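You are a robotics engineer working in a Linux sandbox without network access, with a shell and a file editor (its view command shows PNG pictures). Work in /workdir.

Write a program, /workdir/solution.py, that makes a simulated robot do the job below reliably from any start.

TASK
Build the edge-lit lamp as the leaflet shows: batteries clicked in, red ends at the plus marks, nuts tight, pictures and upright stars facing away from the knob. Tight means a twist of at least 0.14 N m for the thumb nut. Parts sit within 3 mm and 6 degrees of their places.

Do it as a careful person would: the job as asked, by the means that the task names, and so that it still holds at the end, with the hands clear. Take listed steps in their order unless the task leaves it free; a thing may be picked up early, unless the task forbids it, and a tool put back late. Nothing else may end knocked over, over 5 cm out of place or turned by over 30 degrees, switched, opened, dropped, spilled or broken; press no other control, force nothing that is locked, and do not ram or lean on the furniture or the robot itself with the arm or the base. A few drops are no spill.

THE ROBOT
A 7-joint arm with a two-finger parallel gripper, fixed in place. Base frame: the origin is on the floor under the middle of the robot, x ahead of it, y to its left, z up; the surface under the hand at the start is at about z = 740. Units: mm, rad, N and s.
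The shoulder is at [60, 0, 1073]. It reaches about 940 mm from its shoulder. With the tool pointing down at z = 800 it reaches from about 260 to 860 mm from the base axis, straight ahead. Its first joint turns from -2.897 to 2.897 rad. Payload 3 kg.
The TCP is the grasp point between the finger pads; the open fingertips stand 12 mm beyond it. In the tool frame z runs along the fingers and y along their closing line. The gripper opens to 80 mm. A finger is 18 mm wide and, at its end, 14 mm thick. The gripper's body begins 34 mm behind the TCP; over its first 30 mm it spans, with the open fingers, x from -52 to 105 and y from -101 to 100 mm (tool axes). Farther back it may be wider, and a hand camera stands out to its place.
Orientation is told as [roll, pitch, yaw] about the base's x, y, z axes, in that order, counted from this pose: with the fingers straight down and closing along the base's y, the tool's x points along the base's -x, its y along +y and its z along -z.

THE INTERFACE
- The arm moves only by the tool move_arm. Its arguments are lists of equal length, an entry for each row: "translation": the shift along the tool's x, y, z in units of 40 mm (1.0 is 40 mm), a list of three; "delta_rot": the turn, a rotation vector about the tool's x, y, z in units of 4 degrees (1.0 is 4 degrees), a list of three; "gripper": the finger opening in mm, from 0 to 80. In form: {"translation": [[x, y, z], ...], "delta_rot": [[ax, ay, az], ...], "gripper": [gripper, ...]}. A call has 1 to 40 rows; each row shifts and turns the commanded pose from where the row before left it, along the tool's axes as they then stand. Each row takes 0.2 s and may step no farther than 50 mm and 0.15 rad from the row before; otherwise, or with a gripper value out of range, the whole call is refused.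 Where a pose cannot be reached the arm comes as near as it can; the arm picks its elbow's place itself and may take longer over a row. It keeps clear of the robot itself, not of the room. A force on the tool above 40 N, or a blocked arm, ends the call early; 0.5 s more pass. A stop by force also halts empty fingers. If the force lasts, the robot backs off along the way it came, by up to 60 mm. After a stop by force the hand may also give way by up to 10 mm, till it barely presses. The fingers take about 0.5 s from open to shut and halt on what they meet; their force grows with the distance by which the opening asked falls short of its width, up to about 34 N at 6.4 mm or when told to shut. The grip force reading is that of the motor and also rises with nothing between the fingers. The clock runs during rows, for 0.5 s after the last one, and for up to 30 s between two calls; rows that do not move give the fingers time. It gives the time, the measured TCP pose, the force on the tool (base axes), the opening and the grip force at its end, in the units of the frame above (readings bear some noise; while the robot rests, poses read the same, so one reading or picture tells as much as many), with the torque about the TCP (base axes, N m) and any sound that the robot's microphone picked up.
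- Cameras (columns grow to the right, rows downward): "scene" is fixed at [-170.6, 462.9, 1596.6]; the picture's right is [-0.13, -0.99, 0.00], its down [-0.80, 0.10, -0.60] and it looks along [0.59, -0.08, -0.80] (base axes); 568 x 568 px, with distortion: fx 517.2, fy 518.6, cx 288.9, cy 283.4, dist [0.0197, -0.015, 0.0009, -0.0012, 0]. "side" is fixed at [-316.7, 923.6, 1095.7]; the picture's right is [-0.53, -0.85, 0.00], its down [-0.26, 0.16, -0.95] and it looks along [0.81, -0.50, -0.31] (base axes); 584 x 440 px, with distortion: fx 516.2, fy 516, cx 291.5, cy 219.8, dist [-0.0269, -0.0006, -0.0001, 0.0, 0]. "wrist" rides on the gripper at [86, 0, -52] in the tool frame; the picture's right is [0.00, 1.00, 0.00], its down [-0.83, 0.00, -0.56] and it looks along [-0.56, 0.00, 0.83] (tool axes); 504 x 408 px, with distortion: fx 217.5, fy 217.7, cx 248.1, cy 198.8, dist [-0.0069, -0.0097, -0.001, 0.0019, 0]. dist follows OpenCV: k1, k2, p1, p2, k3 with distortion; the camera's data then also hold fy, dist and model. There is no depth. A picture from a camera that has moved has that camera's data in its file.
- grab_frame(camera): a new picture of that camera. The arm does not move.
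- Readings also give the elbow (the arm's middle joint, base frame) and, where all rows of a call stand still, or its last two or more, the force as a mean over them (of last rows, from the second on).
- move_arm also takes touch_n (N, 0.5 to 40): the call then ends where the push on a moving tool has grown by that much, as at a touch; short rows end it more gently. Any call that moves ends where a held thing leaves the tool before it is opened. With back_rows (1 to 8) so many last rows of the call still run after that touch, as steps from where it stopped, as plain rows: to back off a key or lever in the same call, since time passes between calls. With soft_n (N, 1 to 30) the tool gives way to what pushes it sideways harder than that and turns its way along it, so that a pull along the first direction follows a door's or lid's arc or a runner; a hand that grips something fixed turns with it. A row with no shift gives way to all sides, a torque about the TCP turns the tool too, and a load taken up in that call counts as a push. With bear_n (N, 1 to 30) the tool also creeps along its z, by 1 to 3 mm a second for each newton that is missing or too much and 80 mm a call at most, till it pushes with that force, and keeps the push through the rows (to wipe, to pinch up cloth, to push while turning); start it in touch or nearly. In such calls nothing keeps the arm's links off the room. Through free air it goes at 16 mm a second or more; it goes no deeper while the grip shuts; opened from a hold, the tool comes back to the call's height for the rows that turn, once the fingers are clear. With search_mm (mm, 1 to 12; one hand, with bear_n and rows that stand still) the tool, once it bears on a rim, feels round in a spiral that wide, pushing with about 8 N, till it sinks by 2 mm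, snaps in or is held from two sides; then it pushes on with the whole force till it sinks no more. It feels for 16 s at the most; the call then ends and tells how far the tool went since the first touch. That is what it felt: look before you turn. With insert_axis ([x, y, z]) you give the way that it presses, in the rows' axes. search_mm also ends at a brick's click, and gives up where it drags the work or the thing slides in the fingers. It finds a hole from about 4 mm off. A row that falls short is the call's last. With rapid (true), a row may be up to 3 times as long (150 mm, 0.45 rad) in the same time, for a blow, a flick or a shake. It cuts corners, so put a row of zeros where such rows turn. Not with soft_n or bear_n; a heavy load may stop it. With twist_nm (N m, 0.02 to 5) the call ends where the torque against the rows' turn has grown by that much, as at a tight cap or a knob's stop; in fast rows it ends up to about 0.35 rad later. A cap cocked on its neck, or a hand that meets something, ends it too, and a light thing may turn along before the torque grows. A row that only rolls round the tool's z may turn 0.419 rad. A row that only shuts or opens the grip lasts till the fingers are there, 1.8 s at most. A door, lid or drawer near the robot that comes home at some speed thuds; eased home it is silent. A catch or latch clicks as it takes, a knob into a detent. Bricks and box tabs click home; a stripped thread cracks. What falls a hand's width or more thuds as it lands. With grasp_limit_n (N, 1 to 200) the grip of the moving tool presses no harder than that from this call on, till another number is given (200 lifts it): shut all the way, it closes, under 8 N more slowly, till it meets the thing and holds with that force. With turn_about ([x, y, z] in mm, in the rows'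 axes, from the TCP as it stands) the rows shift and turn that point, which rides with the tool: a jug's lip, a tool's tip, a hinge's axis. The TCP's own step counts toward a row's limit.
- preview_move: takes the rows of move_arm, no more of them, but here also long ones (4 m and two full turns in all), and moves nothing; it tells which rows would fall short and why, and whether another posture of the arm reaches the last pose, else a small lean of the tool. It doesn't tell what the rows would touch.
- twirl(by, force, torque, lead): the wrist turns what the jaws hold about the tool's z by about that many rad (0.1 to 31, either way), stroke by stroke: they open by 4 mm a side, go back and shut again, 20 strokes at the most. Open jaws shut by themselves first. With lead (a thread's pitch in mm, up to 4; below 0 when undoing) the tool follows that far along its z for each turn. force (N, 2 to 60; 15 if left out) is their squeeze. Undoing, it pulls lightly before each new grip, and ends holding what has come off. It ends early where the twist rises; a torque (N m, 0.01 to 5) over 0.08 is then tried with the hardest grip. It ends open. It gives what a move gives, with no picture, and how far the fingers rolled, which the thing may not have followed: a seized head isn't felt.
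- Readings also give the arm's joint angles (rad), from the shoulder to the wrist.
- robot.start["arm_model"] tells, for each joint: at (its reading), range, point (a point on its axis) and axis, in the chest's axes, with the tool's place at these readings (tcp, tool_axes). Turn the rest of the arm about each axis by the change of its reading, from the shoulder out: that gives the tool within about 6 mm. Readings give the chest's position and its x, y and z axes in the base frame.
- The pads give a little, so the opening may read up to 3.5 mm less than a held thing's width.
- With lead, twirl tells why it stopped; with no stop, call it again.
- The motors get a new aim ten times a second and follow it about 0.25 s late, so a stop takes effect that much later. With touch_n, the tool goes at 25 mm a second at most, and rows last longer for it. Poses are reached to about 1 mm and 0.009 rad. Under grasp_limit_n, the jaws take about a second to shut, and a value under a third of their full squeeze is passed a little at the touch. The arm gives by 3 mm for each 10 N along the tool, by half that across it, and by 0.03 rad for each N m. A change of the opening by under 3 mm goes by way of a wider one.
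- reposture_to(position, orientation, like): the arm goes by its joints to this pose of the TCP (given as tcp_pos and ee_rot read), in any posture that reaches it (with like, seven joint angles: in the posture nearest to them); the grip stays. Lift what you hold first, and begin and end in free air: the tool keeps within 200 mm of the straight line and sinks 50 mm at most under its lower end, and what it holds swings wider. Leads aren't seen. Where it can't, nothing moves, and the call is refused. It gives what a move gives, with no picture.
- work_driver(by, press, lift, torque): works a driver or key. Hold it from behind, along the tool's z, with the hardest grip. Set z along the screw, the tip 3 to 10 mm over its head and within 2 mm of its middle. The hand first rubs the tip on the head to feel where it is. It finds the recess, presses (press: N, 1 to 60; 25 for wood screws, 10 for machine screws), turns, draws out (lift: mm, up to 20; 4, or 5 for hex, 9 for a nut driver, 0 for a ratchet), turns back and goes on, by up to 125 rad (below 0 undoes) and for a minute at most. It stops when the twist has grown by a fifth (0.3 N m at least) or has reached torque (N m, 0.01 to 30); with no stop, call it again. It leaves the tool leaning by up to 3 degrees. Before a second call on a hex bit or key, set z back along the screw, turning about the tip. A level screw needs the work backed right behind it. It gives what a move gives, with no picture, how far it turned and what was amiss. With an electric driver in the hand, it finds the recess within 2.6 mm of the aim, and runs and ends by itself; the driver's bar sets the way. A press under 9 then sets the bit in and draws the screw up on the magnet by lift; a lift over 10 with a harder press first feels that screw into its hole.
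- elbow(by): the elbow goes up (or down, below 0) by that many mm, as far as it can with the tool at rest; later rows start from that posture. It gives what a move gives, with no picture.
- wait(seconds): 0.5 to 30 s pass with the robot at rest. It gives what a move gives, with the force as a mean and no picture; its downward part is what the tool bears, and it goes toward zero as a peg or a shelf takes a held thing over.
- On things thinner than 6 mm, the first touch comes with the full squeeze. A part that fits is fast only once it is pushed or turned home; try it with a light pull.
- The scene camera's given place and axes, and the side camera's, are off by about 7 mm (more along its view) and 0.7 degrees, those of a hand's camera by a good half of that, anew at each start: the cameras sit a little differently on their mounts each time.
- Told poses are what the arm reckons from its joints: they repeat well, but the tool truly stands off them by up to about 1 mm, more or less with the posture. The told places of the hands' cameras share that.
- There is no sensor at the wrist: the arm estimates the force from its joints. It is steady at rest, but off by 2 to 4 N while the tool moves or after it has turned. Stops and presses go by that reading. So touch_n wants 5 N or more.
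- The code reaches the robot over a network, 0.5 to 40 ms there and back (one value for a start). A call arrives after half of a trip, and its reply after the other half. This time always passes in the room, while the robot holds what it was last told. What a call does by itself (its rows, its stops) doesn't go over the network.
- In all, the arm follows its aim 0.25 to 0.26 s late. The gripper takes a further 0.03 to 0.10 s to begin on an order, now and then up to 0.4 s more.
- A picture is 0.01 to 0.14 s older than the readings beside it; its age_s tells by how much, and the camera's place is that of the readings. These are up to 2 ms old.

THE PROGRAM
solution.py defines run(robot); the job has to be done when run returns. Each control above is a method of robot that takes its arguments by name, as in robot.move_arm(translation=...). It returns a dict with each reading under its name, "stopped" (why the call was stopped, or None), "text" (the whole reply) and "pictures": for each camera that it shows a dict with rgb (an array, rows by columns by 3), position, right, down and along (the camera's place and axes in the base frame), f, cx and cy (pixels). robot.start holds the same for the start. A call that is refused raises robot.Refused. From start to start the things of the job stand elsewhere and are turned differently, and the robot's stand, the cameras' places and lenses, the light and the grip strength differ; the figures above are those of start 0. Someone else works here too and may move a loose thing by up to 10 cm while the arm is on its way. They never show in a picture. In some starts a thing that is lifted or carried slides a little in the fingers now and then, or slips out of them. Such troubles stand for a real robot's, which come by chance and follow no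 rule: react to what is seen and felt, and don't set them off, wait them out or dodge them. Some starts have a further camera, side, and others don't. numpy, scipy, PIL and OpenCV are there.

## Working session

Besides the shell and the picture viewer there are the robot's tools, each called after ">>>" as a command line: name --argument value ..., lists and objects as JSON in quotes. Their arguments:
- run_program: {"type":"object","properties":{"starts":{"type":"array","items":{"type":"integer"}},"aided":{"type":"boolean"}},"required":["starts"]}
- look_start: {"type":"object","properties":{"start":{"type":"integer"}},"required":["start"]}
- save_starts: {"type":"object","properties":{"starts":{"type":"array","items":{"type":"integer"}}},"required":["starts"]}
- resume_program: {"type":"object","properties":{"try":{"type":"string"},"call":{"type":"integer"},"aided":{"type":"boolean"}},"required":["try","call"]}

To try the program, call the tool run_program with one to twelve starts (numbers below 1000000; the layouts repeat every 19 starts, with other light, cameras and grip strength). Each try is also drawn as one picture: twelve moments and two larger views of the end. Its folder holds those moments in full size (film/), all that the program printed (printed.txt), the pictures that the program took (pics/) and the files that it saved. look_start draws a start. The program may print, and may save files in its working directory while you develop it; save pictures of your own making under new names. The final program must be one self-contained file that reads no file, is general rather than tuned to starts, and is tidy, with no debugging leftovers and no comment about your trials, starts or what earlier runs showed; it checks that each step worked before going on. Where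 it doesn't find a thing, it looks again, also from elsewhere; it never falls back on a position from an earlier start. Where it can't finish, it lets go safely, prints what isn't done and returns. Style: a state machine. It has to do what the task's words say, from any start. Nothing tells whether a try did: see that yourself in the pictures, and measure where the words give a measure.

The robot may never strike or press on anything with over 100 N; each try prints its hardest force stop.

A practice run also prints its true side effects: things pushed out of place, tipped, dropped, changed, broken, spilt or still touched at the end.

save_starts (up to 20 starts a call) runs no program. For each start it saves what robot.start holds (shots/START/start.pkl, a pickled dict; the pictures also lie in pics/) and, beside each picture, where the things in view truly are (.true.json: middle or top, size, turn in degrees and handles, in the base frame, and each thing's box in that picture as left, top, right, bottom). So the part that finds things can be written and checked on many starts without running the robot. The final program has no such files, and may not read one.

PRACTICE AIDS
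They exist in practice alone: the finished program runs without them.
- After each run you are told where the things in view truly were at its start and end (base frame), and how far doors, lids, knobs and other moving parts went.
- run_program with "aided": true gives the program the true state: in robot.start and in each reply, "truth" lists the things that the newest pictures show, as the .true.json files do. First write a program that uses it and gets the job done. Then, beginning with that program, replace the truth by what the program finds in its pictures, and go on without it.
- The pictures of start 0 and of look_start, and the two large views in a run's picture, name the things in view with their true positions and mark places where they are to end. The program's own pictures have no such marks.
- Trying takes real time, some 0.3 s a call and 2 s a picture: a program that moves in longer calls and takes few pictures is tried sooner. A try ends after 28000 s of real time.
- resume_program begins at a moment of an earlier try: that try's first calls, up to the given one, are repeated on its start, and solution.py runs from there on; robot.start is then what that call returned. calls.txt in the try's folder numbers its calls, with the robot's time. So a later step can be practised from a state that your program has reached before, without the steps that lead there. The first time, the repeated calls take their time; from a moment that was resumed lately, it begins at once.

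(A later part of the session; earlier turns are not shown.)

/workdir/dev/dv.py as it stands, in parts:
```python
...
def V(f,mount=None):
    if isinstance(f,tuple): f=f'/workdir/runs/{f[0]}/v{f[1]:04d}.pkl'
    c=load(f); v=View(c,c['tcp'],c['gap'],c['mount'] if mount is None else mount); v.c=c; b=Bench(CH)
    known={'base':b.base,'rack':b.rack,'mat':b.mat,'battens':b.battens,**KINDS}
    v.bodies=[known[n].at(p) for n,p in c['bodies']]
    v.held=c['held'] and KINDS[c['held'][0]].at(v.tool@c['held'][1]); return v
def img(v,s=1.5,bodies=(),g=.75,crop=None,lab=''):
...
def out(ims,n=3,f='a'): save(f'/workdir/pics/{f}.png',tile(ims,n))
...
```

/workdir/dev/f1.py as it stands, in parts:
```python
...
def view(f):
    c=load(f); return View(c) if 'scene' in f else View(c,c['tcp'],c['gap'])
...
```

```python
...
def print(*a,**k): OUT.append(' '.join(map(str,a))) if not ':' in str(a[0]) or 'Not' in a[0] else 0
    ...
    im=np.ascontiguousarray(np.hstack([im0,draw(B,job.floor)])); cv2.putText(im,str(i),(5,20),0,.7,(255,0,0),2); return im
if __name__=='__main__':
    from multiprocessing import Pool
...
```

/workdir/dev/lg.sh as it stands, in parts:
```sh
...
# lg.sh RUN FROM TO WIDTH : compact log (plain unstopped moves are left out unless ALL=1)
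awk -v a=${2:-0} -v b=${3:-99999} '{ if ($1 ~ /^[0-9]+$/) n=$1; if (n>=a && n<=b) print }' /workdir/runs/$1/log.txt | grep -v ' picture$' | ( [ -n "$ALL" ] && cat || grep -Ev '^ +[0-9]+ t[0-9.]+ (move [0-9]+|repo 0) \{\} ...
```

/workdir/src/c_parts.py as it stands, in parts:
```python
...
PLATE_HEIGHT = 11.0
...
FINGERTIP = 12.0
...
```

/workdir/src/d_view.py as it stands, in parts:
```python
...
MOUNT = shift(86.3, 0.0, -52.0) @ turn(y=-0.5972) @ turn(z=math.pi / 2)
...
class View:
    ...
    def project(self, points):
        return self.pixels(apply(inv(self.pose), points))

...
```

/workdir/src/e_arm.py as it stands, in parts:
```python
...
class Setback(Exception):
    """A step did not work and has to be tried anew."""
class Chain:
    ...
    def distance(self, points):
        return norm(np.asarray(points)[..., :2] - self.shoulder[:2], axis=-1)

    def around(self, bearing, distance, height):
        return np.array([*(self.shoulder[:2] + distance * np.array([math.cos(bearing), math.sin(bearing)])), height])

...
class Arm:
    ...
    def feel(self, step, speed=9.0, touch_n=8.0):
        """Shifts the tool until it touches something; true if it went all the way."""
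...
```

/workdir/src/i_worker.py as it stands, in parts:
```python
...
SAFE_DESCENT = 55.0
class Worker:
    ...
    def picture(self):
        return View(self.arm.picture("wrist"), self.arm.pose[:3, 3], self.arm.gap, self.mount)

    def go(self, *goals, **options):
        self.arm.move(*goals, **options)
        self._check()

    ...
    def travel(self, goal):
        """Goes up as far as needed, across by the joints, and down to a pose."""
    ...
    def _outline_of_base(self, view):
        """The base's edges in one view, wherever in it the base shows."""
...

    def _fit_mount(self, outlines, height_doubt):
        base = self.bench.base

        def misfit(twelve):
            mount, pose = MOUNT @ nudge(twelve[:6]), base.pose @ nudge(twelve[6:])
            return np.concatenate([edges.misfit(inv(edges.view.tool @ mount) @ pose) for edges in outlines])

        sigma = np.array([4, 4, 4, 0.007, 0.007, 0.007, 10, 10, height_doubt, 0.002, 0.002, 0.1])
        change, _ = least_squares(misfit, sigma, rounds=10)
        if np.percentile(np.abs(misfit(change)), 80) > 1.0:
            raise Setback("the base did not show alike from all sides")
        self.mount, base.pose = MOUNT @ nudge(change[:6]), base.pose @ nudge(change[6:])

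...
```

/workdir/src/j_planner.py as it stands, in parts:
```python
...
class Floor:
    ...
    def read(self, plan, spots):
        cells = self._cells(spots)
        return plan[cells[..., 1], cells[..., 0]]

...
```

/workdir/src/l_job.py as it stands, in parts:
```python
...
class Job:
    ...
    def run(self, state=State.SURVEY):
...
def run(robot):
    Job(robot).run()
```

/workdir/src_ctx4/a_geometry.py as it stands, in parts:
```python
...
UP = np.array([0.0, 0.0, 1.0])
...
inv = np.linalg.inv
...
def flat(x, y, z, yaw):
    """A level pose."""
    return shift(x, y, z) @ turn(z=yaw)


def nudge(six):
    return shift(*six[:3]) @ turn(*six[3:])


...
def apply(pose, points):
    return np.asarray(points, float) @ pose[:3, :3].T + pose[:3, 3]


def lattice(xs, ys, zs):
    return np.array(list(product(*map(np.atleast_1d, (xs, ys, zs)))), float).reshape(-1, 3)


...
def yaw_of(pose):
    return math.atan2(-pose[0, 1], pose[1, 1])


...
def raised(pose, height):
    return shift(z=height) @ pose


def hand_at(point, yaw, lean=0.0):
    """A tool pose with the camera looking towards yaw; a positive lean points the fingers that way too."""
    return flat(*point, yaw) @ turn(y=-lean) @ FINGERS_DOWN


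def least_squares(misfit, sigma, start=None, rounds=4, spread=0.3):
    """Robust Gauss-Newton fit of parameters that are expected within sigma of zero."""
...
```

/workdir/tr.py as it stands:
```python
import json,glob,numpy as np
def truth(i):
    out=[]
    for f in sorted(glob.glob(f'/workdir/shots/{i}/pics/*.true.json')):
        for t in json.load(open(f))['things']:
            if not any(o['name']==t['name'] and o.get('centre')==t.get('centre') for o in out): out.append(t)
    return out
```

```bash
cd /workdir; python - <<'E'
s=open('src/i_worker.py').read()
a=s.index("    def _fit_mount"); 
s=s[:a]+'''    def _fit_mount(self, outlines):
        """The camera's pose on the tool and the base's pose that suit all views, with the base at its known height."""
        base = self.bench.base

        def misfit(twelve):
            mount, pose = MOUNT @ nudge(twelve[:6]), base.pose @ nudge(twelve[6:])
            return np.concatenate([edges.misfit(inv(edges.view.tool @ mount) @ pose) for edges in outlines])

        sigma = np.array([4, 4, 4, 0.007, 0.007, 0.007, 10, 10, 0.1, 0.002, 0.002, 0.1])
        change, _ = least_squares(misfit, sigma, rounds=10)
        if np.percentile(np.abs(misfit(change)), 80) > 1.0:
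            raise Setback("the base did not show alike from all sides")
        return MOUNT @ nudge(change[:6]), base.pose @ nudge(change[6:])

    def calibrate(self):
        """Finds the camera's true place on the tool by turning over the base, and the table's height by touch."""
        bench, arm, base, outlines = self.bench, self.arm, self.bench.base, []
        base.pose = flat(*base.pose[:2, 3], bench.table + PLATE_HEIGHT, yaw_of(base.pose))
        bearing = self.chain.bearing(base.pose[:3, 3])
        above = self.chain.around(bearing, min(730.0, self.chain.distance(base.pose[:3, 3])), bench.table + 125)
        for yaw in (-0.5, 0.0, 0.5, 1.0):
            self.travel(hand_at(above, bearing + yaw * math.pi))
            outlines.append(self._outline_of_base(self.picture()))
        _, base.pose = self._fit_mount(outlines)
        spot = min(apply(base.pose, lattice((-15, 15), (-50, 10), FINGERTIP)), key=self.chain.distance)
        arm.opening = 0.0
        self.go(*(hand_at(spot + height * UP, bearing + math.pi) for height in (35, 15)), rest=2, speed=SAFE_DESCENT)
        if arm.feel(-35 * UP):
            raise Setback("the base plate was not felt")
        base.pose[2, 3] = arm.pose[2, 3] - FINGERTIP - 0.2
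        bench.table = base.pose[2, 3] - PLATE_HEIGHT
        self.go(raised(arm.aim, 10))
        self.mount, base.pose = self._fit_mount(outlines)
'''
open('src/i_worker.py','w').write(s)
E
grep -n "STEP\|SETBACK" runs/016_start47/log.txt | cut -c1-150 | head -14;  n=$(grep -n "STEP 6" runs/016_start47/log.txt | head -1 | cut -d: -f1); sed -n "$n,+62p" runs/016_start47/log.txt | sed 's/, /,/g; s/the force on the tool changed by as much.*/TOUCH/' | cut -c1-160
```

```text
50:STEP 0 pink bar  cost 0.0 grip [ 0.  0. 20.] [ 0.  0. -1.] -1.0 skew [0. 0. 0.]
84:STEP 1 blue bar  cost 0.8 grip [ 0.  0. 20.] [ 0.  0. -1.] -1.0 skew [0. 0. 0.]
117:STEP 2 green bar  cost 0.8 grip [ 0.  0. 20.] [ 0.  0. -1.] -1.0 skew [0. 0. 0.]
150:STEP 3 battery  cost 1.5 grip [0. 0. 5.] [ 0.  0. -1.] 1.0 skew [0. 0. 0.]
183:STEP 4 battery  cost 0.0 grip [0. 0. 5.] [ 0.  0. -1.] -1.0 skew [0. 0. 0.]
215:STEP 5 battery  cost 1.5 grip [0. 0. 5.] [ 0.  0. -1.] -1.0 skew [0. 0. 0.]
247:STEP 6 long panel  cost 1.2 grip [57.  0. 30.] [-0.43  0.   -0.9 ] 0.9 skew [0. 0. 0.]
271:SETBACK the long panel did not go in
292:SETBACK the long panel did not go in
313:SETBACK the long panel did not go in
327:STEP 6 long panel  cost 1.2 grip [57.  0. 30.] [-0.43  0.   -0.9 ] 0.9 skew [0. 0. 0.]
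352:SETBACK the long panel did not go in
373:SETBACK the long panel did not go in
394:SETBACK the long panel did not go in
STEP 6 long panel  cost 1.2 grip [57.  0. 30.] [-0.43  0.   -0.9 ] 0.9 skew [0. 0. 0.]
  157 t259.4 repo 0 {} [733.1,207.7,920.5] [-0.002,-0.452,2.436] F[-0.6,-1.8,0.9] T[0.27,-0.19,-0.18] g17.6/0.0 
  158 t260.4 move 2 {} [733.0,207.9,920.5] [0.0,-0.452,2.436] F[-0.8,-1.7,1.6] T[0.26,-0.24,-0.21] g17.6/0.1 
  159 picture
 seen rack [-1.1  1.5 -0.6 -3.4 -0.1 -0.7] 0.9
  160 t263.9 move 14 {} [732.8,209.8,799.1] [-0.002,-0.452,2.436] F[-0.4,-0.9,1.5] T[0.09,-0.31,-0.27] g17.6/0.0 
  161 t265.8 move 7 {'touch_n': 8.0} [733.2,209.9,777.1] [0.0,-0.452,2.436] F[0.2,-0.6,0.6] T[-0.04,0.15,0.08] g17.6/0.0 
  162 t267.0 move 2 {'grasp_limit_n': 200.0} [733.2,209.9,777.1] [0.0,-0.452,2.436] F[0.5,-0.7,1.4] T[-0.03,0.18,0.11] g3.2/41.4 
  163 t268.5 move 5 {} [733.4,209.9,812.1] [0.0,-0.452,2.436] F[-0.7,-0.3,-1.0] T[0.07,-0.02,0.17] g3.2/41.3 
STATE FIT
  164 t269.9 move 4 {} [733.1,209.4,905.9] [0.002,-0.452,2.435] F[0.0,0.4,-0.7] T[-0.03,0.06,0.08] g3.2/41.3 
  165 t271.3 repo 0 {} [612.9,524.7,905.8] [0.0,-0.445,2.414] F[-0.3,0.5,-0.2] T[-0.13,0.01,0.05] g3.2/41.3 
  166 t273.7 move 9 {} [613.7,524.0,825.0] [-0.002,-0.45,2.416] F[-2.3,-0.9,0.4] T[-0.01,-0.09,-0.11] g3.2/41.1 
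  167 picture
 seen base [-1.  -0.1 -0.   0.1 -1.2 -0.2] 0.84
 held [-1.   0.1 -0.   1.7  1.2  6.1] 0.72
 slid [ -5.9   0.1  -2.3  -0.4 257.5   0.6] 0.55
  168 t282.4 move 40 {} [613.7,525.7,817.3] [0.003,-0.433,2.422] F[-2.5,-2.7,3.6] T[-0.04,-0.05,-0.15] g3.2/41.1 
  169 t286.6 move 18 {} [613.6,524.1,817.5] [-0.002,-0.445,2.421] F[-1.6,-2.0,5.4] T[-0.11,0.04,-0.01] g3.2/40.6 
 entered [-2.4 -0.2 -5.  -0.3  6.2 -2.2]
  170 t288.0 move 19 {'touch_n': 8.0} [613.8,523.9,814.9] [-0.004,-0.443,2.423] F[0.1,0.4,0.6] T[-0.02,-0.05,-0.11] g3.2/40.2 stopped in row 5: TOUCH
 short 33.3
  171 t289.3 move 20 {'touch_n': 8.0} [614.2,524.0,815.1] [0.002,-0.45,2.419] F[-1.0,0.6,0.3] T[-0.14,-0.11,0.08] g3.2/41.7 stopped in row 4: TOUCH
 short 33.5
SETBACK the long panel did not go in
STATE RECOVER
  172 t291.0 move 6 {} [613.7,523.6,858.7] [0.004,-0.45,2.42] F[-2.1,0.0,-0.8] T[-0.12,-0.22,0.1] g3.2/41.2 
  173 t294.5 repo 0 {} [527.4,513.4,945.6] [0.003,0.099,0.832] F[-0.2,0.3,-2.1] T[-0.14,0.09,0.11] g3.2/40.8 
  174 t295.4 move 2 {} [527.5,513.4,945.5] [0.003,0.099,0.834] F[-0.7,0.3,-2.2] T[-0.13,0.03,0.1] g3.2/41.6 
  175 picture
 seen base [ 1.   0.2 -0.1  0.2 -0.1  0.1] 0.93
STATE FIT
  176 t299.1 repo 0 {} [614.4,523.3,850.9] [-0.005,-0.449,2.416] F[0.0,0.0,-0.8] T[-0.01,0.01,0.05] g3.2/41.1 
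  177 t300.5 move 4 {} [614.8,523.4,825.6] [-0.005,-0.45,2.415] F[0.7,0.4,2.3] T[-0.11,-0.07,0.13] g3.2/41.0 
  178 picture
 seen base [-1.  -0.1  0.   0.1 -1.1 -0.3] 0.84
 held [ 0.2 -0.   0.   1.6  1.3  3.5] 0.73
 slid [ -1.6   0.   -0.    0.1 123.9   0.7] 0.75
  179 t309.2 move 40 {} [613.6,526.0,815.9] [-0.004,-0.434,2.431] F[-1.0,0.3,0.2] T[-0.16,-0.12,-0.03] g3.2/40.9 
  180 t313.4 move 18 {} [613.1,523.8,815.0] [0.002,-0.456,2.419] F[-4.0,0.5,4.0] T[-0.14,-0.32,-0.03] g3.2/40.8 
 entered [-1.3  0.5 -2.6 -1.9 -3.5  2.8]
  181 t314.9 move 19 {'touch_n': 8.0} [613.5,524.5,813.5] [0.002,-0.448,2.419] F[-1.8,-0.6,1.0] T[0.05,-0.09,-0.05] g3.2/41.1 stopped in row 5: TOUCH
 short 31.7
  182 t316.4 move 20 {'touch_n': 8.0} [613.9,524.2,813.5] [0.0,-0.449,2.415] F[-1.4,-0.6,1.5] T[-0.05,-0.05,-0.01] g3.2/40.9 stopped in row 5: TOUCH
 short 31.7
SETBACK the long panel did not go in
STATE RECOVER
  183 t318.1 move 6 {} [613.8,523.5,856.9] [0.0,-0.45,2.419] F[0.4,0.7,-0.1] T[-0.19,0.17,-0.07] g3.2/40.6 
  184 t321.6 repo 0 {} [527.2,513.9,945.4] [-0.002,0.101,0.838] F[0.5,1.8,-1.8] T[-0.27,0.09,0.13] g3.2/41.1 
  185 t322.5 move 2 {} [527.2,513.9,945.6] [-0.002,0.101,0.838] F[1.0,1.5,-1.0] T[-0.28,0.14,0.09] g3.2/41.4 
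  186 picture
 seen base [ 0.9 -0.1  0.2  0.2  0.1  0.7] 0.93
STATE FIT
  187 t326.3 repo 0 {} [614.3,523.2,851.0] [-0.005,-0.45,2.423] F[1.2,0.8,0.5] T[0.02,0.17,0.04] g3.2/41.0 
  188 t327.6 move 4 {} [614.2,523.6,824.4] [-0.007,-0.449,2.425] F[1.1,1.0,-0.5] T[-0.18,0.35,0.07] g3.2/40.3 
  189 picture
 seen base [-0.6  0.1 -0.1 -0.1 -1.3 -0.3] 0.79
 held [ 0.  -0.1  0.   1.2  1.3  2.7] 0.65
 slid [-0.3 -0.   0.5  0.2 67.5  0.3] 0.68
  190 t337.3 move 40 {} [613.9,525.6,815.7] [-0.002,-0.436,2.433] F[1.6,0.6,1.1] T[-0.21,0.3,0.04] g3.2/41.2 
  191 t341.4 move 18 {} [613.3,524.4,813.7] [-0.002,-0.452,2.426] F[2.1,-0.3,0.5] T[-0.05,0.31,0.11] g3.2/41.1 
 entered [-1.1 -0.1 -1.2  0.4  1.8 -0.4]
  192 t342.9 move 19 {'touch_n': 8.0} [613.5,524.2,812.2] [-0.004,-0.459,2.426] F[-0.7,1.1,-0.5] T[-0.03,0.08,-0.07] g3.2/40.9 stopped in row 5: TOUCH
```

```bash
cd /workdir; cat > dev/v.py <<'E'
# v.py RUN n1 n2 ... [-s scale] [-c x0,y0,x1,y1] [-n cols] [-r raw] : pictures with model edges
exec(open('/workdir/dev/dv.py').read())
a=sys.argv[1:]; opt={}
while len(a)>1 and a[-2].startswith('-'): opt[a[-2]]=a[-1]; a=a[:-2]
ims=[]; run=None
for x in a:
    if '_' in x or x[0]=='r': run=x if '_' in x else os.path.basename(sorted(glob.glob('/workdir/runs/*_start'+x[1:]))[-1]); continue
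    v=V((run,int(x))); bs=[] if '-r' in opt else [b for b in [*v.bodies,v.held] if b and ('-b' not in opt or any(k in b.name for k in opt['-b'].split(',')))]
    ims.append(img(v,float(opt.get('-s',1.5)),bs,crop=[int(c) for c in opt['-c'].split(',')] if '-c' in opt else None,lab=f'{run[-2:]} {x}'))
out(ims,int(opt.get('-n',2)))
E
python dev/v.py r47 159 167 178 189 -s 1.5
```

```text
(no output)
```

View /workdir/pics/a.png

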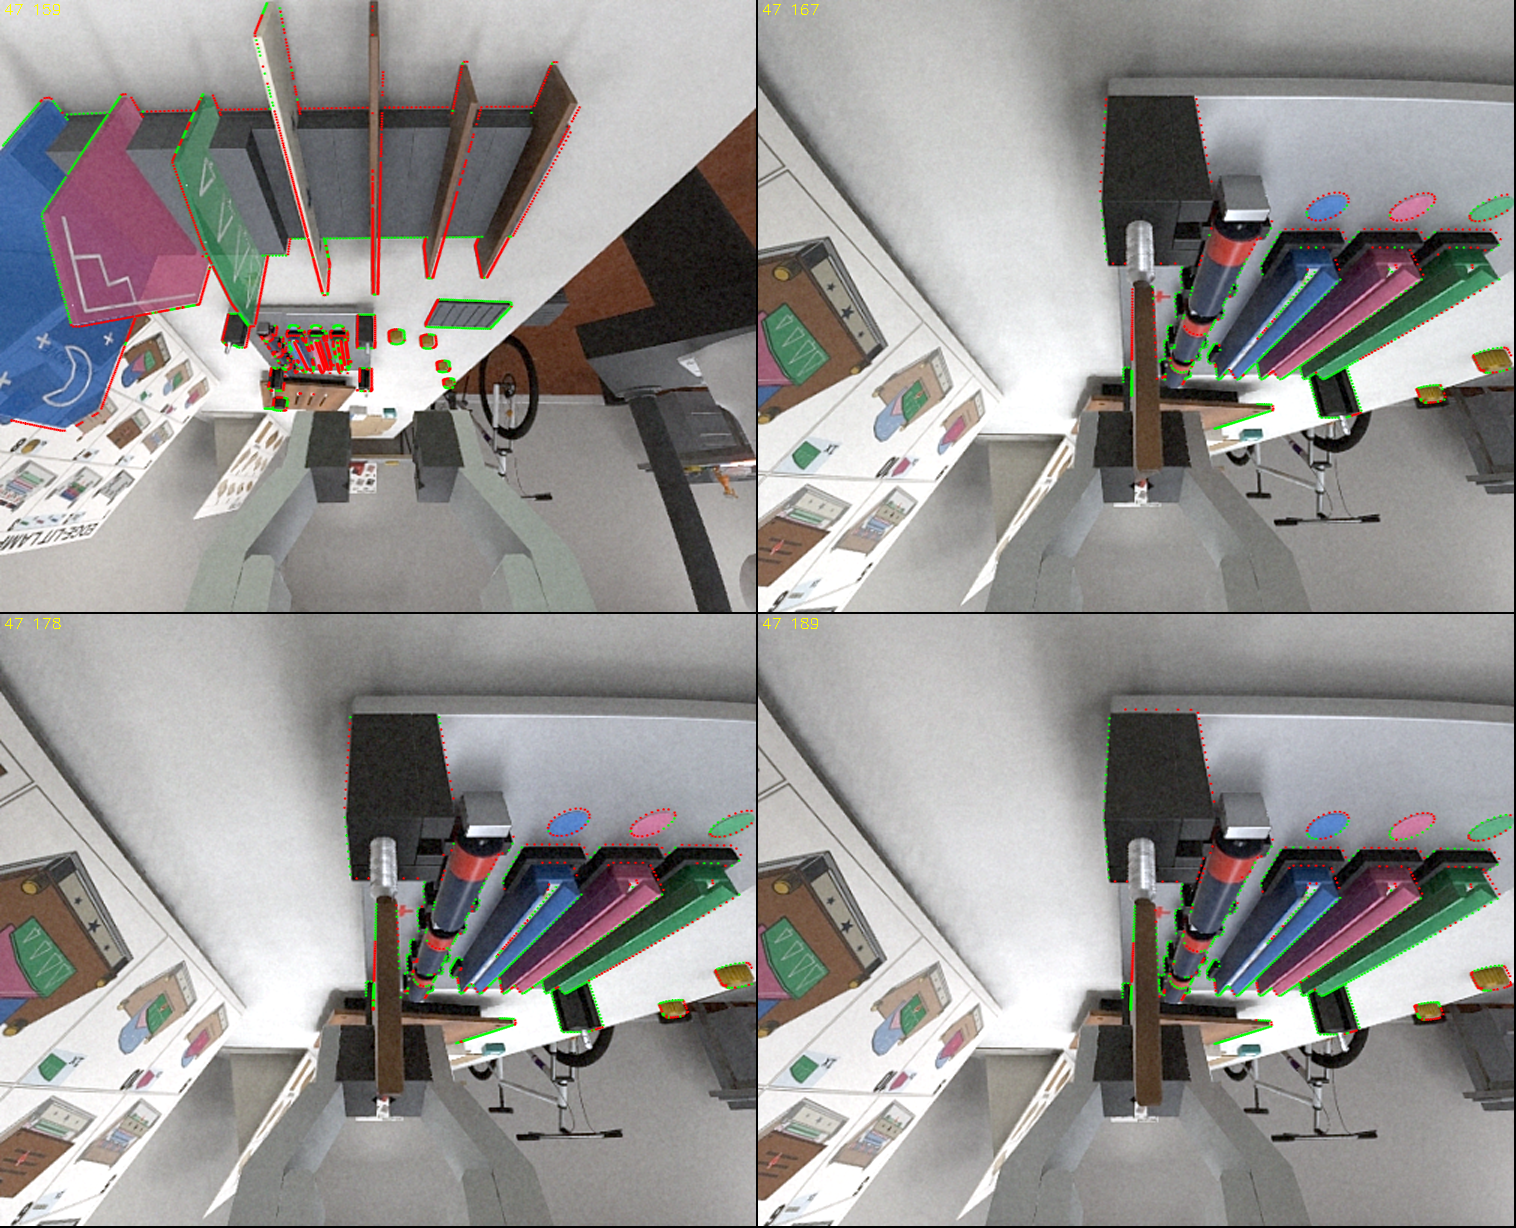

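```bash
cd /workdir; cat > dev/st2.py <<'E'
# st2.py RUNGLOB NAME : per-attempt lines for one kind of step
import sys,re,glob
for f in sorted(glob.glob(f'/workdir/runs/{sys.argv[1]}/log.txt')):
    on=False; o=[]; n=0
    for l in open(f):
        w=re.sub(r'[\[\]]',' ',l).split()
        if not w: continue
        if w[0].isdigit(): n=int(w[0]); continue
        if w[0]=='STEP':
            on=any(k in l for k in sys.argv[2].split(','))
            if on: o.append('\n  '+f'@{n} '+' '.join(w[2:]).replace('grip','g').replace('skew 0. 0. 0.','').replace('cost','c').replace('. ',' ')+' |')
        elif on and w[0] in sys.argv[3].split(','): o.append(w[0][:2]+'('+','.join(x.rstrip('.') for x in w[1:] if x not in ('the','did','not'))+')'+(f'@{n}' if w[0] in('SEATED','SETBACK') else ''))
    if o: print(f.split('/')[3][4:],' '.join(o)[:int(sys.argv[4]) if len(sys.argv)>4 else 900])
E
python dev/st2.py '016*' 'long panel,star panel' held,slid,sheet,entered,short 900
```

```text
start38 
  @187 long panel c 1.2 g 57 0 30 -0.43 0 -0.9 0.9  | he(-0.5,0.1,-0,3.4,0.4,4.7,1.0) en(-0.3,0.2,-0.7,2.6,-1.6,5.1) sh(0.3) 
  @247 star panel c 1.7 g 76 0 29 -0.3 0 -0.96 1.0  | he(0.3,0.1,0.1,-0.5,7.1,2.4,0.43) sh(-1.0,0.0,0.0,0) en(1,0.1,1.1,1.6,2.1,2.7) sh(-0.3)
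start39 
  @242 long panel c 1.3 g 57 0 29 -0.3 0 -0.96 1.0  | he(-0.2,0.2,-0,-0.6,2.3,-3.4,1.0) en(0.5,-0.1,1.2,1.1,-2.7,-4.2) sh(0.1) 
  @302 star panel c 3.9 g -76 0 30 0.39 -0 -0.92 0.9  | he(0.9,0.3,-0.2,3,4.3,-6.6,0.97) sh(0.0,-1.5,0.03,0) en(0.8,0.2,-0.8,5.2,-1.7,0.2) sh(0.6)
start42 
  @180 long panel c 1.2 g 57 0 30 -0.43 0 -0.9 0.9  | he(-0.5,0.1,-0.1,0.7,0.6,1.1,0.97) en(-0.4,0.1,-2,-3.1,-1.4,1.6) sh(0.2) 
  @240 star panel c 1.7 g -76 0 29 0.3 0 -0.96 -1.0  | he(-1.3,0.2,-0.3,1.7,-8.5,3.5,0.58) sh(0.0,-1.5,0.22,2) en(0.4,0.4,1.3,1.3,-2.5,2.2) sh(1.1)
start44 
  @163 long panel c 1.3 g 57 0 29 -0.3 0 -0.96 1.0  | he(0.6,0.2,0.1,-0.6,10.7,2.4,0.43) sl(0.7,0.3,-8,-3.1,-123.5,-1.1,0.4) en(1,0.2,1,2.3,1.7,-4.1) sh(-0.2) 
  @223 star panel c 3.9 g -76 0 30 0.39 -0 -0.92 0.9  | he(1.3,0.2,-0.2,2.6,5.2,4,0.89) sh(0.0,0.0,0.02,0) en(0.7,-0.2,-0.2,-1.3,3.3,-3.3) sh(0.8)
start46 
  @171 long panel c 1.3 g 57 0 29 -0.3 0 -0.96 1.0  | he(0.2,0,-0,-0.5,-3.6,-2.9,0.91) en(1.2,0,2.1,-2,0.4,5.2) sh(-0.0) 
  @231 star panel c 1.7 g 76 0 29 -0.3 0 -0.96 1.0  | he(0.5,-0,0.1,0.7,6.2,-0.8,0.16) sh(0.0,0.0,0.01,0) en(0.9,0.2,0.5,-1.4,2.2,-1.3) sh(-0.2)
start47 
  @156 long panel c 1.2 g 57 0 30 -0.43 0 -0.9 0.9  | he(-1,0.1,-0,1.7,1.2,6.1,0.72) sl(-5.9,0.1,-2.3,-0.4,257.5,0.6,0.55) en(-2.4,-0.2,-5,-0.3,6.2,-2.2) sh(33.3) sh(33.5) he(0.2,-0,0,1.6,1.3,3.5,0.73) sl(-1.6,0,-0,0.1,123.9,0.7,0.75) en(-1.3,0.5,-2.6,-1.9,-3.5,2.8) sh(31.7) sh(31.7) he(0,-0.1,0,1.2,1.3,2.7,0.65) sl(-0.3,-0,0.5,0.2,67.5,0.3,0.68) en(-1.1,-0.1,-1.2,0.4,1.8,-0.4) sh(30.4) sh(30.4) 
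  @201 long panel c 1.2 g 57 0 30 -0.43 0 -0.9 0.9  | he(0.6,0.2,0,0.8,-0,4.3,0.73) sl(-1.9,0.1,-2.4,0.2,110.4,2.1,0.71) en(-1,-0.2,-1.5,-4.2,-2,4.3) sh(31.8) sh(31.6) he(-0.8,-0,0,0.4,0.5,2.2,0.75) sl(-1.6,0,-0.1,-0.1,59.1,0.5,0.73) en(-0.8,0.6,-1.7,1.9,-3.5,1.6) sh(31.8) sh(31.9) he(-0,-0,0,-0,0.4,0.6,0.75) sl(-0.1,-0,0.3,0.2,10,0.1,0.76) en(-0.3,0.5,-1.8,1,-1.1,0.5) sh(32.0) sh(32.0) 
  @247 long panel c 1.2 g 57 0 30 -0.43 0 -0.9 0.9  | he(0.9,0.2,-0,0.6,1.5,5.1,0.77) sl(-1.2,0.1,-2.7,-0.1,
start48 
  @201 long panel c 1.3 g 57 0 29 -0.3 0 -0.96 1.0  | he(0.1,0.2,-0.1,0.9,2.6,4.1,0.84) sl(0.5,0.1,-0.8,0.6,4.4,4.5,0.75) en(0.8,0.5,0.9,-0.2,0.6,0.6) sh(0.2) 
  @261 star panel c 3.9 g -76 0 30 0.39 -0 -0.92 0.9  | he(1,0.1,-0.2,-1.5,4,3.8,0.93) sh(-2.0,0.0,0.03,0) en(0.2,-0.4,-0.3,2.6,5,1.1) sh(0.8)
```

```bash
cd /workdir; cat > dev/z.py <<'E'
# z.py RUN n ... : held part's wireframe, zoomed
exec(open('/workdir/dev/dv.py').read())
def wire(im,v,b,s,col):
    for so in b.solids:
        for p in v.project(apply(b.pose,so.points)): cv2.circle(im,tuple(int(x) for x in((p+.5)*s*16-8)),12,col,-1,cv2.LINE_AA,4)
if __name__=='__main__':
  a=sys.argv[1:]; opt={}
  while a[-2].startswith('-'): opt[a[-2]]=a[-1]; a=a[:-2]
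  ims=[]; s=float(opt.get('-s',3)); c=[int(int(x)*s) for x in opt.get('-c','200,100,300,350').split(',')]
  for x in a:
    if x[0]=='r' or '_' in x: run=x if '_' in x else os.path.basename(sorted(glob.glob('/workdir/runs/*_start'+x[1:]))[-1]); continue
    v=V((run,int(x))); im=img(v,s,g=.6); raw=im.copy()
    for b in ([v.held] if v.held else [])+[b for b in v.bodies if any(k in b.name for k in opt.get('-b','zz').split(','))]: wire(im,v,b,s,(0,255,0))
    for m in ((raw,im) if '-r' in opt else (im,)):
        m=np.ascontiguousarray(m[c[1]:c[3],c[0]:c[2]]); cv2.putText(m,f'{run[-2:]} {x}',(3,14),0,.5,(255,255,0),1); ims.append(m)
  out(ims,int(opt.get('-n',6)))
E
grep -A3 "STATE FIT" runs/016_start38/log.txt >/dev/null; awk '/STEP 6/{f=1} f&&/picture/{print $1}' runs/016_start38/log.txt | head -2;  awk '/STEP 6/{f=1} f&&/picture/{print $1}' runs/016_start47/log.txt | head -12 | tr '\n' ' '; python dev/z.py r47 167 212 r38 198 -r 1 -c 215,110,295,340
```

```text
190
198
159 167 175 178 186 189 205 213 221 224 232 235 Traceback (most recent call last):
  File "/workdir/dev/z.py", line 12, in <module>
    v=V((run,int(x))); im=img(v,s,g=.6); raw=im.copy()
  File "<string>", line 10, in V
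  File "/workdir/dev/geo.py", line 2, in load
    def load(f): return pickle.load(open(f,'rb'))
                                    ~~~~^^^^^^^^
FileNotFoundError: [Errno 2] No such file or directory: '/workdir/runs/016_start47/v0212.pkl'
```

```bash
cd /workdir; python dev/z.py r47 167 213 r38 198 -r 1 -c 215,110,295,340
```

```text
(no output)
```

View /workdir/pics/a.png

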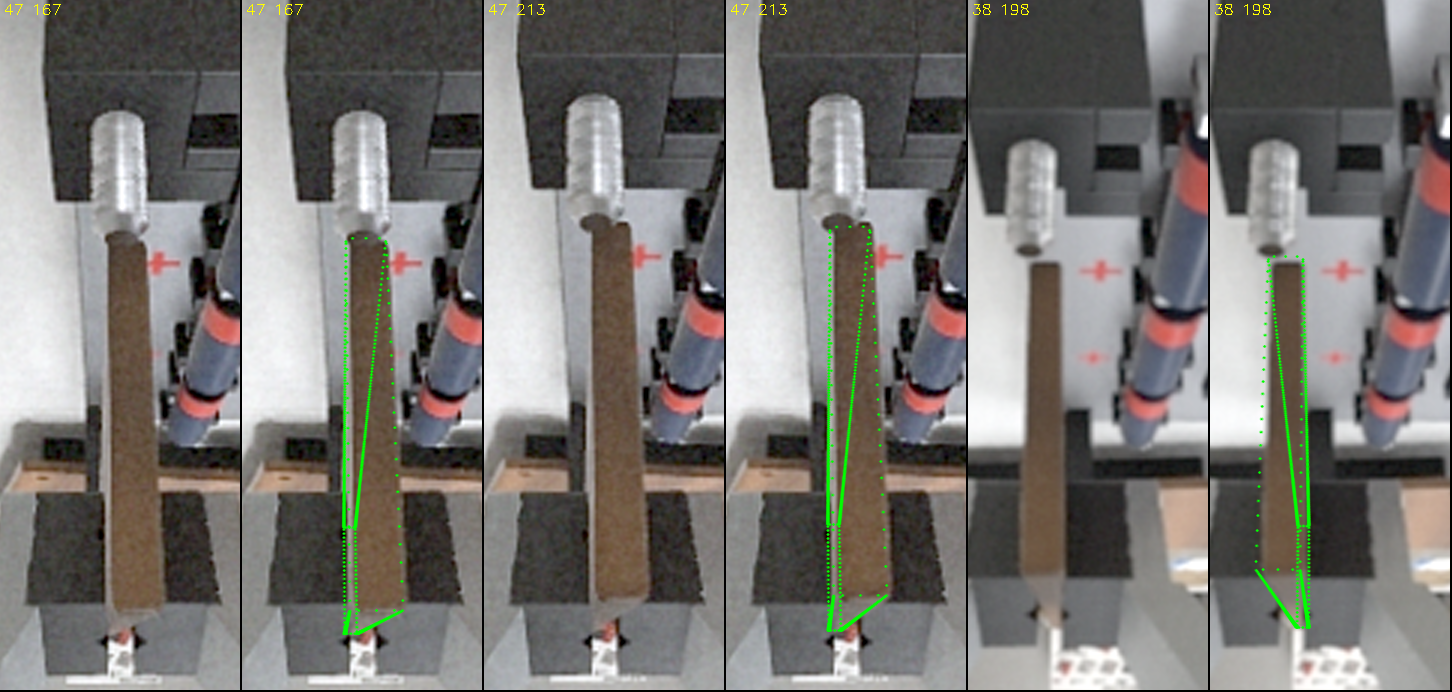

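```bash
cd /workdir; python dev/st2.py '016*' 'deck' seen,held,slid,entered,short 330; awk '/STEP 10/{f=1} f&&/picture/{print $1}' runs/016_start46/log.txt | head -4 | tr '\n' ' '; python dev/st2.py '016*' ' bar' seen,held,slid,entered,short,SETBACK,PROUD 2000 | grep -A9 "start40\|start43\|start41" | cut -c1-700
```

```text
start38 
  @267 deck c 0.5 g 0 52 21 0 0.2 -0.98 0.0  | se(deck,-1.3,0.4,0.3,-0.8,-2.1,-1.3,0.95) se(base,-0.2,0.1,0,0,-0,0,0.89) he(-0.2,0,0.1,2.3,-3.5,-2,0.97) en(0.6,-0,0.8,4.6,0.5,5.9) sh(0.3) se(deck,0.3,-0.1,0.4,0.1,-0.3,-4.7,1.0)
start39 
  @322 deck c 0.5 g 0 52 21 -0.05 0.19 -0.98 -0.3  | se(deck,1.4,2.6,-0.2,-2.6,-3.4,-0.2,0.87) se(base,0.8,-0.1,0.1,0.1,-0,-0.2,0.85) he(-0.1,0,-0.1,-3.5,0.9,-1.1,0.94) en(-0.6,-0.7,-0.2,-0.6,-0.1,-0.4) sh(0.3) se(deck,-0.9,-0.3,0.2,0.3,0.1,1.3,1.0)
start42 
  @260 deck c 0.4 g 0 52 21 0 0.2 -0.98 0.0  | se(deck,1.3,2.6,0.2,-2.3,-0.2,1.8,0.91) se(base,0.7,-0.3,-0.1,0,0.1,-0.1,0.99) he(-0.5,0.1,0.5,-3.9,-5,-3.4,0.99) en(0.5,0.3,0.5,-0.4,-4,4) sh(0.4) se(deck,-0.6,0.4,0.3,0.1,-0.1,-4.8,0.94)
start44 
  @243 deck c 0.1 g 0 52 19 0 0 -1 0.0  | se(deck,-0.6,-0.1,-0.4,-3.1,-2.1,-2.4,0.96) se(base,-0.2,-0.1,0,0.2,0.3,0.3,0.81) he(-0.4,-0,-0.2,1.8,2,0.5,0.86) en(0.1,0,0.2,1.8,-1,3) sh(0.4) se(deck,-0.2,0.8,0.1,0.6,0.2,-1.3,1.0)
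start46 
  @251 deck c 1.7 g 0 52 22 0 0.61 -0.8 0.0  | se(deck,0.5,2.5,-0.5,-2.6,-2.4,-0.3,0.94) se(base,-0,0,0,0,0,0,0.0) se(base,0.2,0.1,-0.3,-0.1,0.2,0.1,0.81) se(base,-0,0,0,0,0,0,0.0) se(base,-0.2,0.1,-0,-0,0.2,-0.5,0.81) se(base,-0,0,0,0,0,0,0.0) 
  @286 deck c 2.0 g 0 52 22 0 0.61 -0.8 0.0  | se(deck,0,-0.2,0.2,-0.6,-2.4,1.9,0.9
start48 
  @287 deck c 1.1 g 0 52 22 0 0.48 -0.88 0.0  | se(deck,-0.8,-0.6,-0.3,-2.3,2.3,0.1,0.92) se(base,-0.2,0.2,0,0,-0,1,0.9) he(-0.2,0.1,-0.2,2.5,-3.6,-4.9,0.64) sl(-0.2,0.1,-0.2,2.5,-3.6,-4.9,0.64) en(0.2,0.2,0.2,0.8,-2.5,5.4) sh(0.5) se(deck,0.4,0.4,0.2,0.9,-0.1,-2.8,1.0)
254 262 267 270 start40 
  @25 blue bar PARK c 0.0 g 0 0 20 0 0 -1 1.0  | se(blue,bar,0.5,0.3,-0.5,0,0.3,-2.2,1.0) se(base,-0.2,0.2,0.2,0.1,0,0.7,0.99) se(base,3.7,3.9,0,-0.3,0.1,-37.1,0.98) 
  @54 pink bar c 0.0 g 0 0 20 0 0 -1 -1.0  | se(pink,bar,1.1,0.6,-0.8,0.3,-0.8,-1,0.97) se(base,-0.4,0.4,0.4,-0.1,0.3,0.7,0.98) he(-0.1,0,-0.8,2.4,-11.3,1.2,0.88) en(-0.2,0.2,0.1,-0.6,2.7,0.5) sh(0.2) se(base,0.2,0,-0,-0.2,-0.1,0.5,0.96) 
  @74 blue bar c 0.8 g 0 0 20 0 0 -1 -1.0  | se(blue,bar,0.1,0.2,-0.5,-0.3,-1.5,-5.3,0.97) se(base,-0.2,0.2,0.3,-0.4,-0.4,-0.5,0.96) he(-0.7,-0,0.4,-0,-3.8,3.9,0.98) en(-1,0,0.8,-1,5,2.3) sh(-0.1) se(base,0.2,-1.1,-0.1,-0.1,0.1,0.1,0.98) 
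  @94 green bar c 0.8 g 0 0 20 0 0 -1 -1.0  | se(green,bar,0.7,0.4,-0.8,0.1,-0.6,-2.4,0.99) se(base,0.2,0.1,0.3,-0.2,0.2,-0.3,0.89) he(-0.4,0,-0.3,1.6,-6,3.7,0.96) en(-0.9,0.1,-0.4,1.6,-3.6,-1.1) sh(2.7) sh(2.7) SE(green,bar,go,in)@109 se(base,-0,-0.3,0.2,-0.2,0,0.4,0.96) se(base,-0.1,0.1,0.1,-0.3,0.3,-0.3,0.89) he(-0.6,0.2,1.4,-0.2,-3.1,-2.4,0.76) sl(-0.7,0,6,0.8,-14.2,-2,0.94) en(-1.2,1,-2.1,0.4,4.9,1.9) sh(4.5) sh(4.5) SE(green,bar,go,in)@121 se(base,0.1,-0.1,-0,-0.2,-0.1,0.1,0.94) se(base,-0.1,-0.1,0,-0.4,0.2,-0,0.88) he(-0.3,-0,1.3,0.1,-3.6,0.2,0.75) sl(-0.4,-0.1,5.8,2.1,-18,1.1,0.94) en(-0.9,1,-1.8,-1.5,1.3,2.2) sh(4.2) sh(4.1) SE(green,bar,go,in)@133 SE(green,bar,slipped,out,of,finger
  @141 green bar c 0.8 g 0 0 20 0 0 -1 -1.0  | se(green,bar,0.3,1,-0.8,0,-0.2,0.8,0.97) SE(green,bar,slipped,out,of,fingers)@148 se(base,0.1,-0.1,-0,-0.1,-0,-1.4,0.95) 
  @166 green bar c 0.8 g 0 0 20 0 0 -1 -1.0  | se(green,bar,0.6,-8.6,0,0,-0,-1,0.28) SE(green,bar,is,where,it,was)@169 se(base,-0.1,-0.2,0.2,-0.2,-0.1,0.2,0.96) 
  @177 green bar c 1.3 g -28 0 20 0 0 -1 1.0  | se(green,bar,-0,-9.5,-0,0,-0,-1.8,0.35) SE(green,bar,is,where,it,was)@180 se(base,0.1,0.4,-0.1,-0.2,-0,0.3,0.95) 
  @198 green bar c 0.8 g 0 0 20 0 0 -1 -1.0  | se(green,bar,4.7,-8.8,0,0,0,-2.7,0.28) SE(green,bar,is,where,it,was)@201 se(base,0.2,-0.3,-0.2,-0.2,0.1,0,
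start41 
  @174 pink bar c 0.0 g 0 0 20 0 0 -1 -1.0  | se(pink,bar,1.6,0.3,-1,-0.8,-0.3,0.1,0.98) se(base,-0.7,0.5,0,-0.3,-0,0.6,0.97) he(-0.4,0.3,-0.3,-0.5,-7,-1.7,0.98) en(-0.5,0.3,0.6,-2.5,5,1.3) sh(-0.5) se(base,0.7,-0.7,-0,-0.3,-0.3,-1.3,0.97) SE(blue,bar,is,in,way,and,can't,be,reached)@194 se(base,0.2,0.1,-0.1,-0.3,-0.2,0.3,0.97) SE(blue,bar,is,in,way,and,can't,be,reached)@202 se(base,0,0,0,-0.3,-0.3,-0.4,0.97) SE(blue,bar,can't,be,reached)@210 se(rack,-0.9,-0.3,-0.8,-0.1,1,-0.3,0.92) se(rack,4.4,4.5,-1.1,1.5,-0.5,75,0.72) 
  @226 blue bar PARK c 7.0 g -45 0 20 0.3 -0 -0.96 1.0 skew -0.4 0 -0.1 | se(blue,bar,0,-0,0,0,0,0,0.0) SE(blue,bar,is,where,it,was)@229 se(base,0,-0.1,-0,-0.3,-0.4,0.3,0.97) 
  @238 blue bar c 0.8 g 0 0 20 0 0 -1 -1.0  | se(blue,bar,-3.3,-0.1,-0.5,-0.3,-0.7,2,0.69) se(base,-0.7,0.3,0.2,-0.9,-0.5,0.3,0.85) he(1.7,0.3,0.1,-0.4,-1.6,-1.8,0.68) sl(1.6,0.3,0.1,-0.4,-3.6,-1.7,0.68) en(0.3,-0.3,-0.1,-3.5,-2.4,6) sh(1.7) se(base,0.6,-2.4,-0.1,-0.5,-0.2,-2.1,0.94) se(base,-0.4,0.2,0.3,-1.2,-0.7,-0.4,0.91) PR(blue,bar,3.205139542210077) SE(blue,bar,does,sit,in,its,place)@264 se(base,0.5,-0.4,-0.1,-0.2,-0.2,0.1,0.93) se(base,-0.6,0.3,0.3,-1.4,-0.6,-0,0.91) PR(blue,bar,3.205139542210077) SE(blue,bar,does,sit,in,its,place)@275 se(base,0.6,-0.2,-0.1,-0.3,-0.2,-0.2,0.93) se(base,-0.3,0.3,0.2,-1.3,-0.6,0.5,0.91) PR(blue,bar,3.0051395422100313) SE(blue,bar,does,sit,in,its,place)@
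start42 
  @25 pink bar c 0.3 g -14 0 20 0 0 -1 -1.0  | se(pink,bar,0.5,-0.3,-0.6,-0.4,-0.4,-1.7,1.0) se(base,0.2,0.3,0.1,0,0.4,0.4,0.98) he(-0.6,0.3,-0.4,0.4,-3.2,1.2,0.99) en(-0.6,0,0.3,3.3,1.8,2.5) sh(0.1) se(base,-0.2,0,0.1,0.3,-0,-0.1,0.99) 
  @46 blue bar c 0.8 g 0 0 20 0 0 -1 -1.0  | se(blue,bar,0.2,-1.2,-0.5,0.4,-1,0.6,0.99) se(base,0.2,0.2,-0,0.1,0.9,-0.5,0.96) he(-0.6,0.3,0.3,-1,-1.6,-2.9,0.99) en(-0.6,-0.3,0.6,2,4.1,4.3) sh(-0.5) se(base,-0.1,-2.5,0.1,0.1,-0,-1.7,0.97) se(base,0.2,-0.2,0.2,0.5,0.6,0.5,0.95) PR(blue,bar,2.0061802815763485) 
  @72 green bar c 0.8 g 0 0 20 0 0 -1 -1.0  | se(green,bar,0.8,-0.8,-0.6,0.5,-0.1,-1,0.97) se(base,-0.5,0.4,0,0.3,0.5,0.2,0.89) he(-0.2,0.3,-0.1,1,-1.4,1.1,0.99) en(-0.8,0.1,1.3,-4,-0.4,1) sh(0.3) se(base,0.4,1.5,0.1,0.2,-0,-5,0.99)
start43 
  @40 pink bar PARK c 0.0 g 0 0 20 0 0 -1 -1.0  | se(pink,bar,-0.1,1.9,-0.2,-1.9,-0.6,2.6,0.98) SE(pink,bar,slipped,out,of,fingers)@48 
  @53 pink bar PARK c 0.0 g 0 0 20 0 0 -1 -1.0  | se(pink,bar,0,0,0,0,0,0,0.0) SE(pink,bar,is,where,it,was)@56 se(base,0.2,0.4,0.7,-0.2,0.3,-1,0.96) se(base,3.4,0.3,-0.1,-0.7,-0.3,15.5,0.98) 
  @74 pink bar c 0.6 g 28 0 20 0 0 -1 -1.0  | se(pink,bar,-0.5,0.6,0.1,-0.3,-1,-1.7,0.97) se(base,-0.6,0.7,0.4,-1.2,-0.5,0.2,0.96) he(-0,0.2,-0.3,-0.1,-1.9,1.3,0.95) en(0.9,0,1.7,-0.1,-1.9,1.6) sh(0.2) se(base,0.3,-1.3,0,-0.8,-0.2,-2.7,0.99) 
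  @94 blue bar c 0.8 g 0 0 20 0 0 -1 -1.0  | se(blue,bar,0.8,-0.4,-0.9,-0.2,-1.1,-1,0.98) se(base,-0.4,0.7,0.5,-1.4,-0.8,-0.1,0.93) he(-0.1,0.2,-0.1,-0.3,-2,0.5,0.97) en(-0.8,0.1,0.4,0.7,-2.2,-2.1) sh(0.3) se(base,0.4,-2.3,0.1,-0.8,-0.2,1.1,0.97) 
  @114 green bar c 0.8 g 0 0 20 0 0 -1 -1.0  | se(green,bar,0.6,-0.2,-0.3,1.4,-1.1,0,0.98) SE(green,bar,slipped,out,of,fingers)@121 se(base,0.3,-0.1,-0,-0.7,-0.2,0.4,0.96) 
  @151 green bar c 0.8 g 0 0 20 0 0 -1 -1.0  | se(green,bar,1.1,0.8,-0,0.5,-0.3,-2.4,0.22) SE(green,bar,is,where,it,was)@154 se(base,-0,0,0,-0.7,-0.2,-0.2,0.95) SE(mat,is,in,rack's,way)@172 se(base,-0.4,0,0.1,-0.7,-0.3,0.1,0.94) SE(mat,is,in,rack's,way)@190 se(base,0.4,0.2,0.1,-0.7,-0.3,0,0.94) 
  @220 green bar c 0.8 g 0 0 20 0 0 -1 -1.0  | se(green,bar,1,0.4,-0,0.4,-0.2,-3.9,0.22) SE(green,bar,is,where,it,was)@223 se(base,-0.1,-0,0.2,-0.7,-0.3,0.1,0.94) SE(mat,is,in,rack's,way)@241 se(base,-0.1,-0.1,0.3,-0.6,-0.1,-0.1,0.96) SE(mat,is,in,rack's,way)@259 se(base,0.1,-0,0.3,-0.6,-0.3,0.1,0.95) SE(mat,is,in,rack's,way)@277 se(base,-0.3,0.1,0.2,-0.7,-0.2,0,0.94) 
  @307 green bar c 0.8 g 0 0 20 0 0 -1 -1.0  | se(green,bar,1.2,0.3,-0,0.4,-0.2,-2.8,0.22) SE(green,bar,is,where,it,was)@310
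start44 
```

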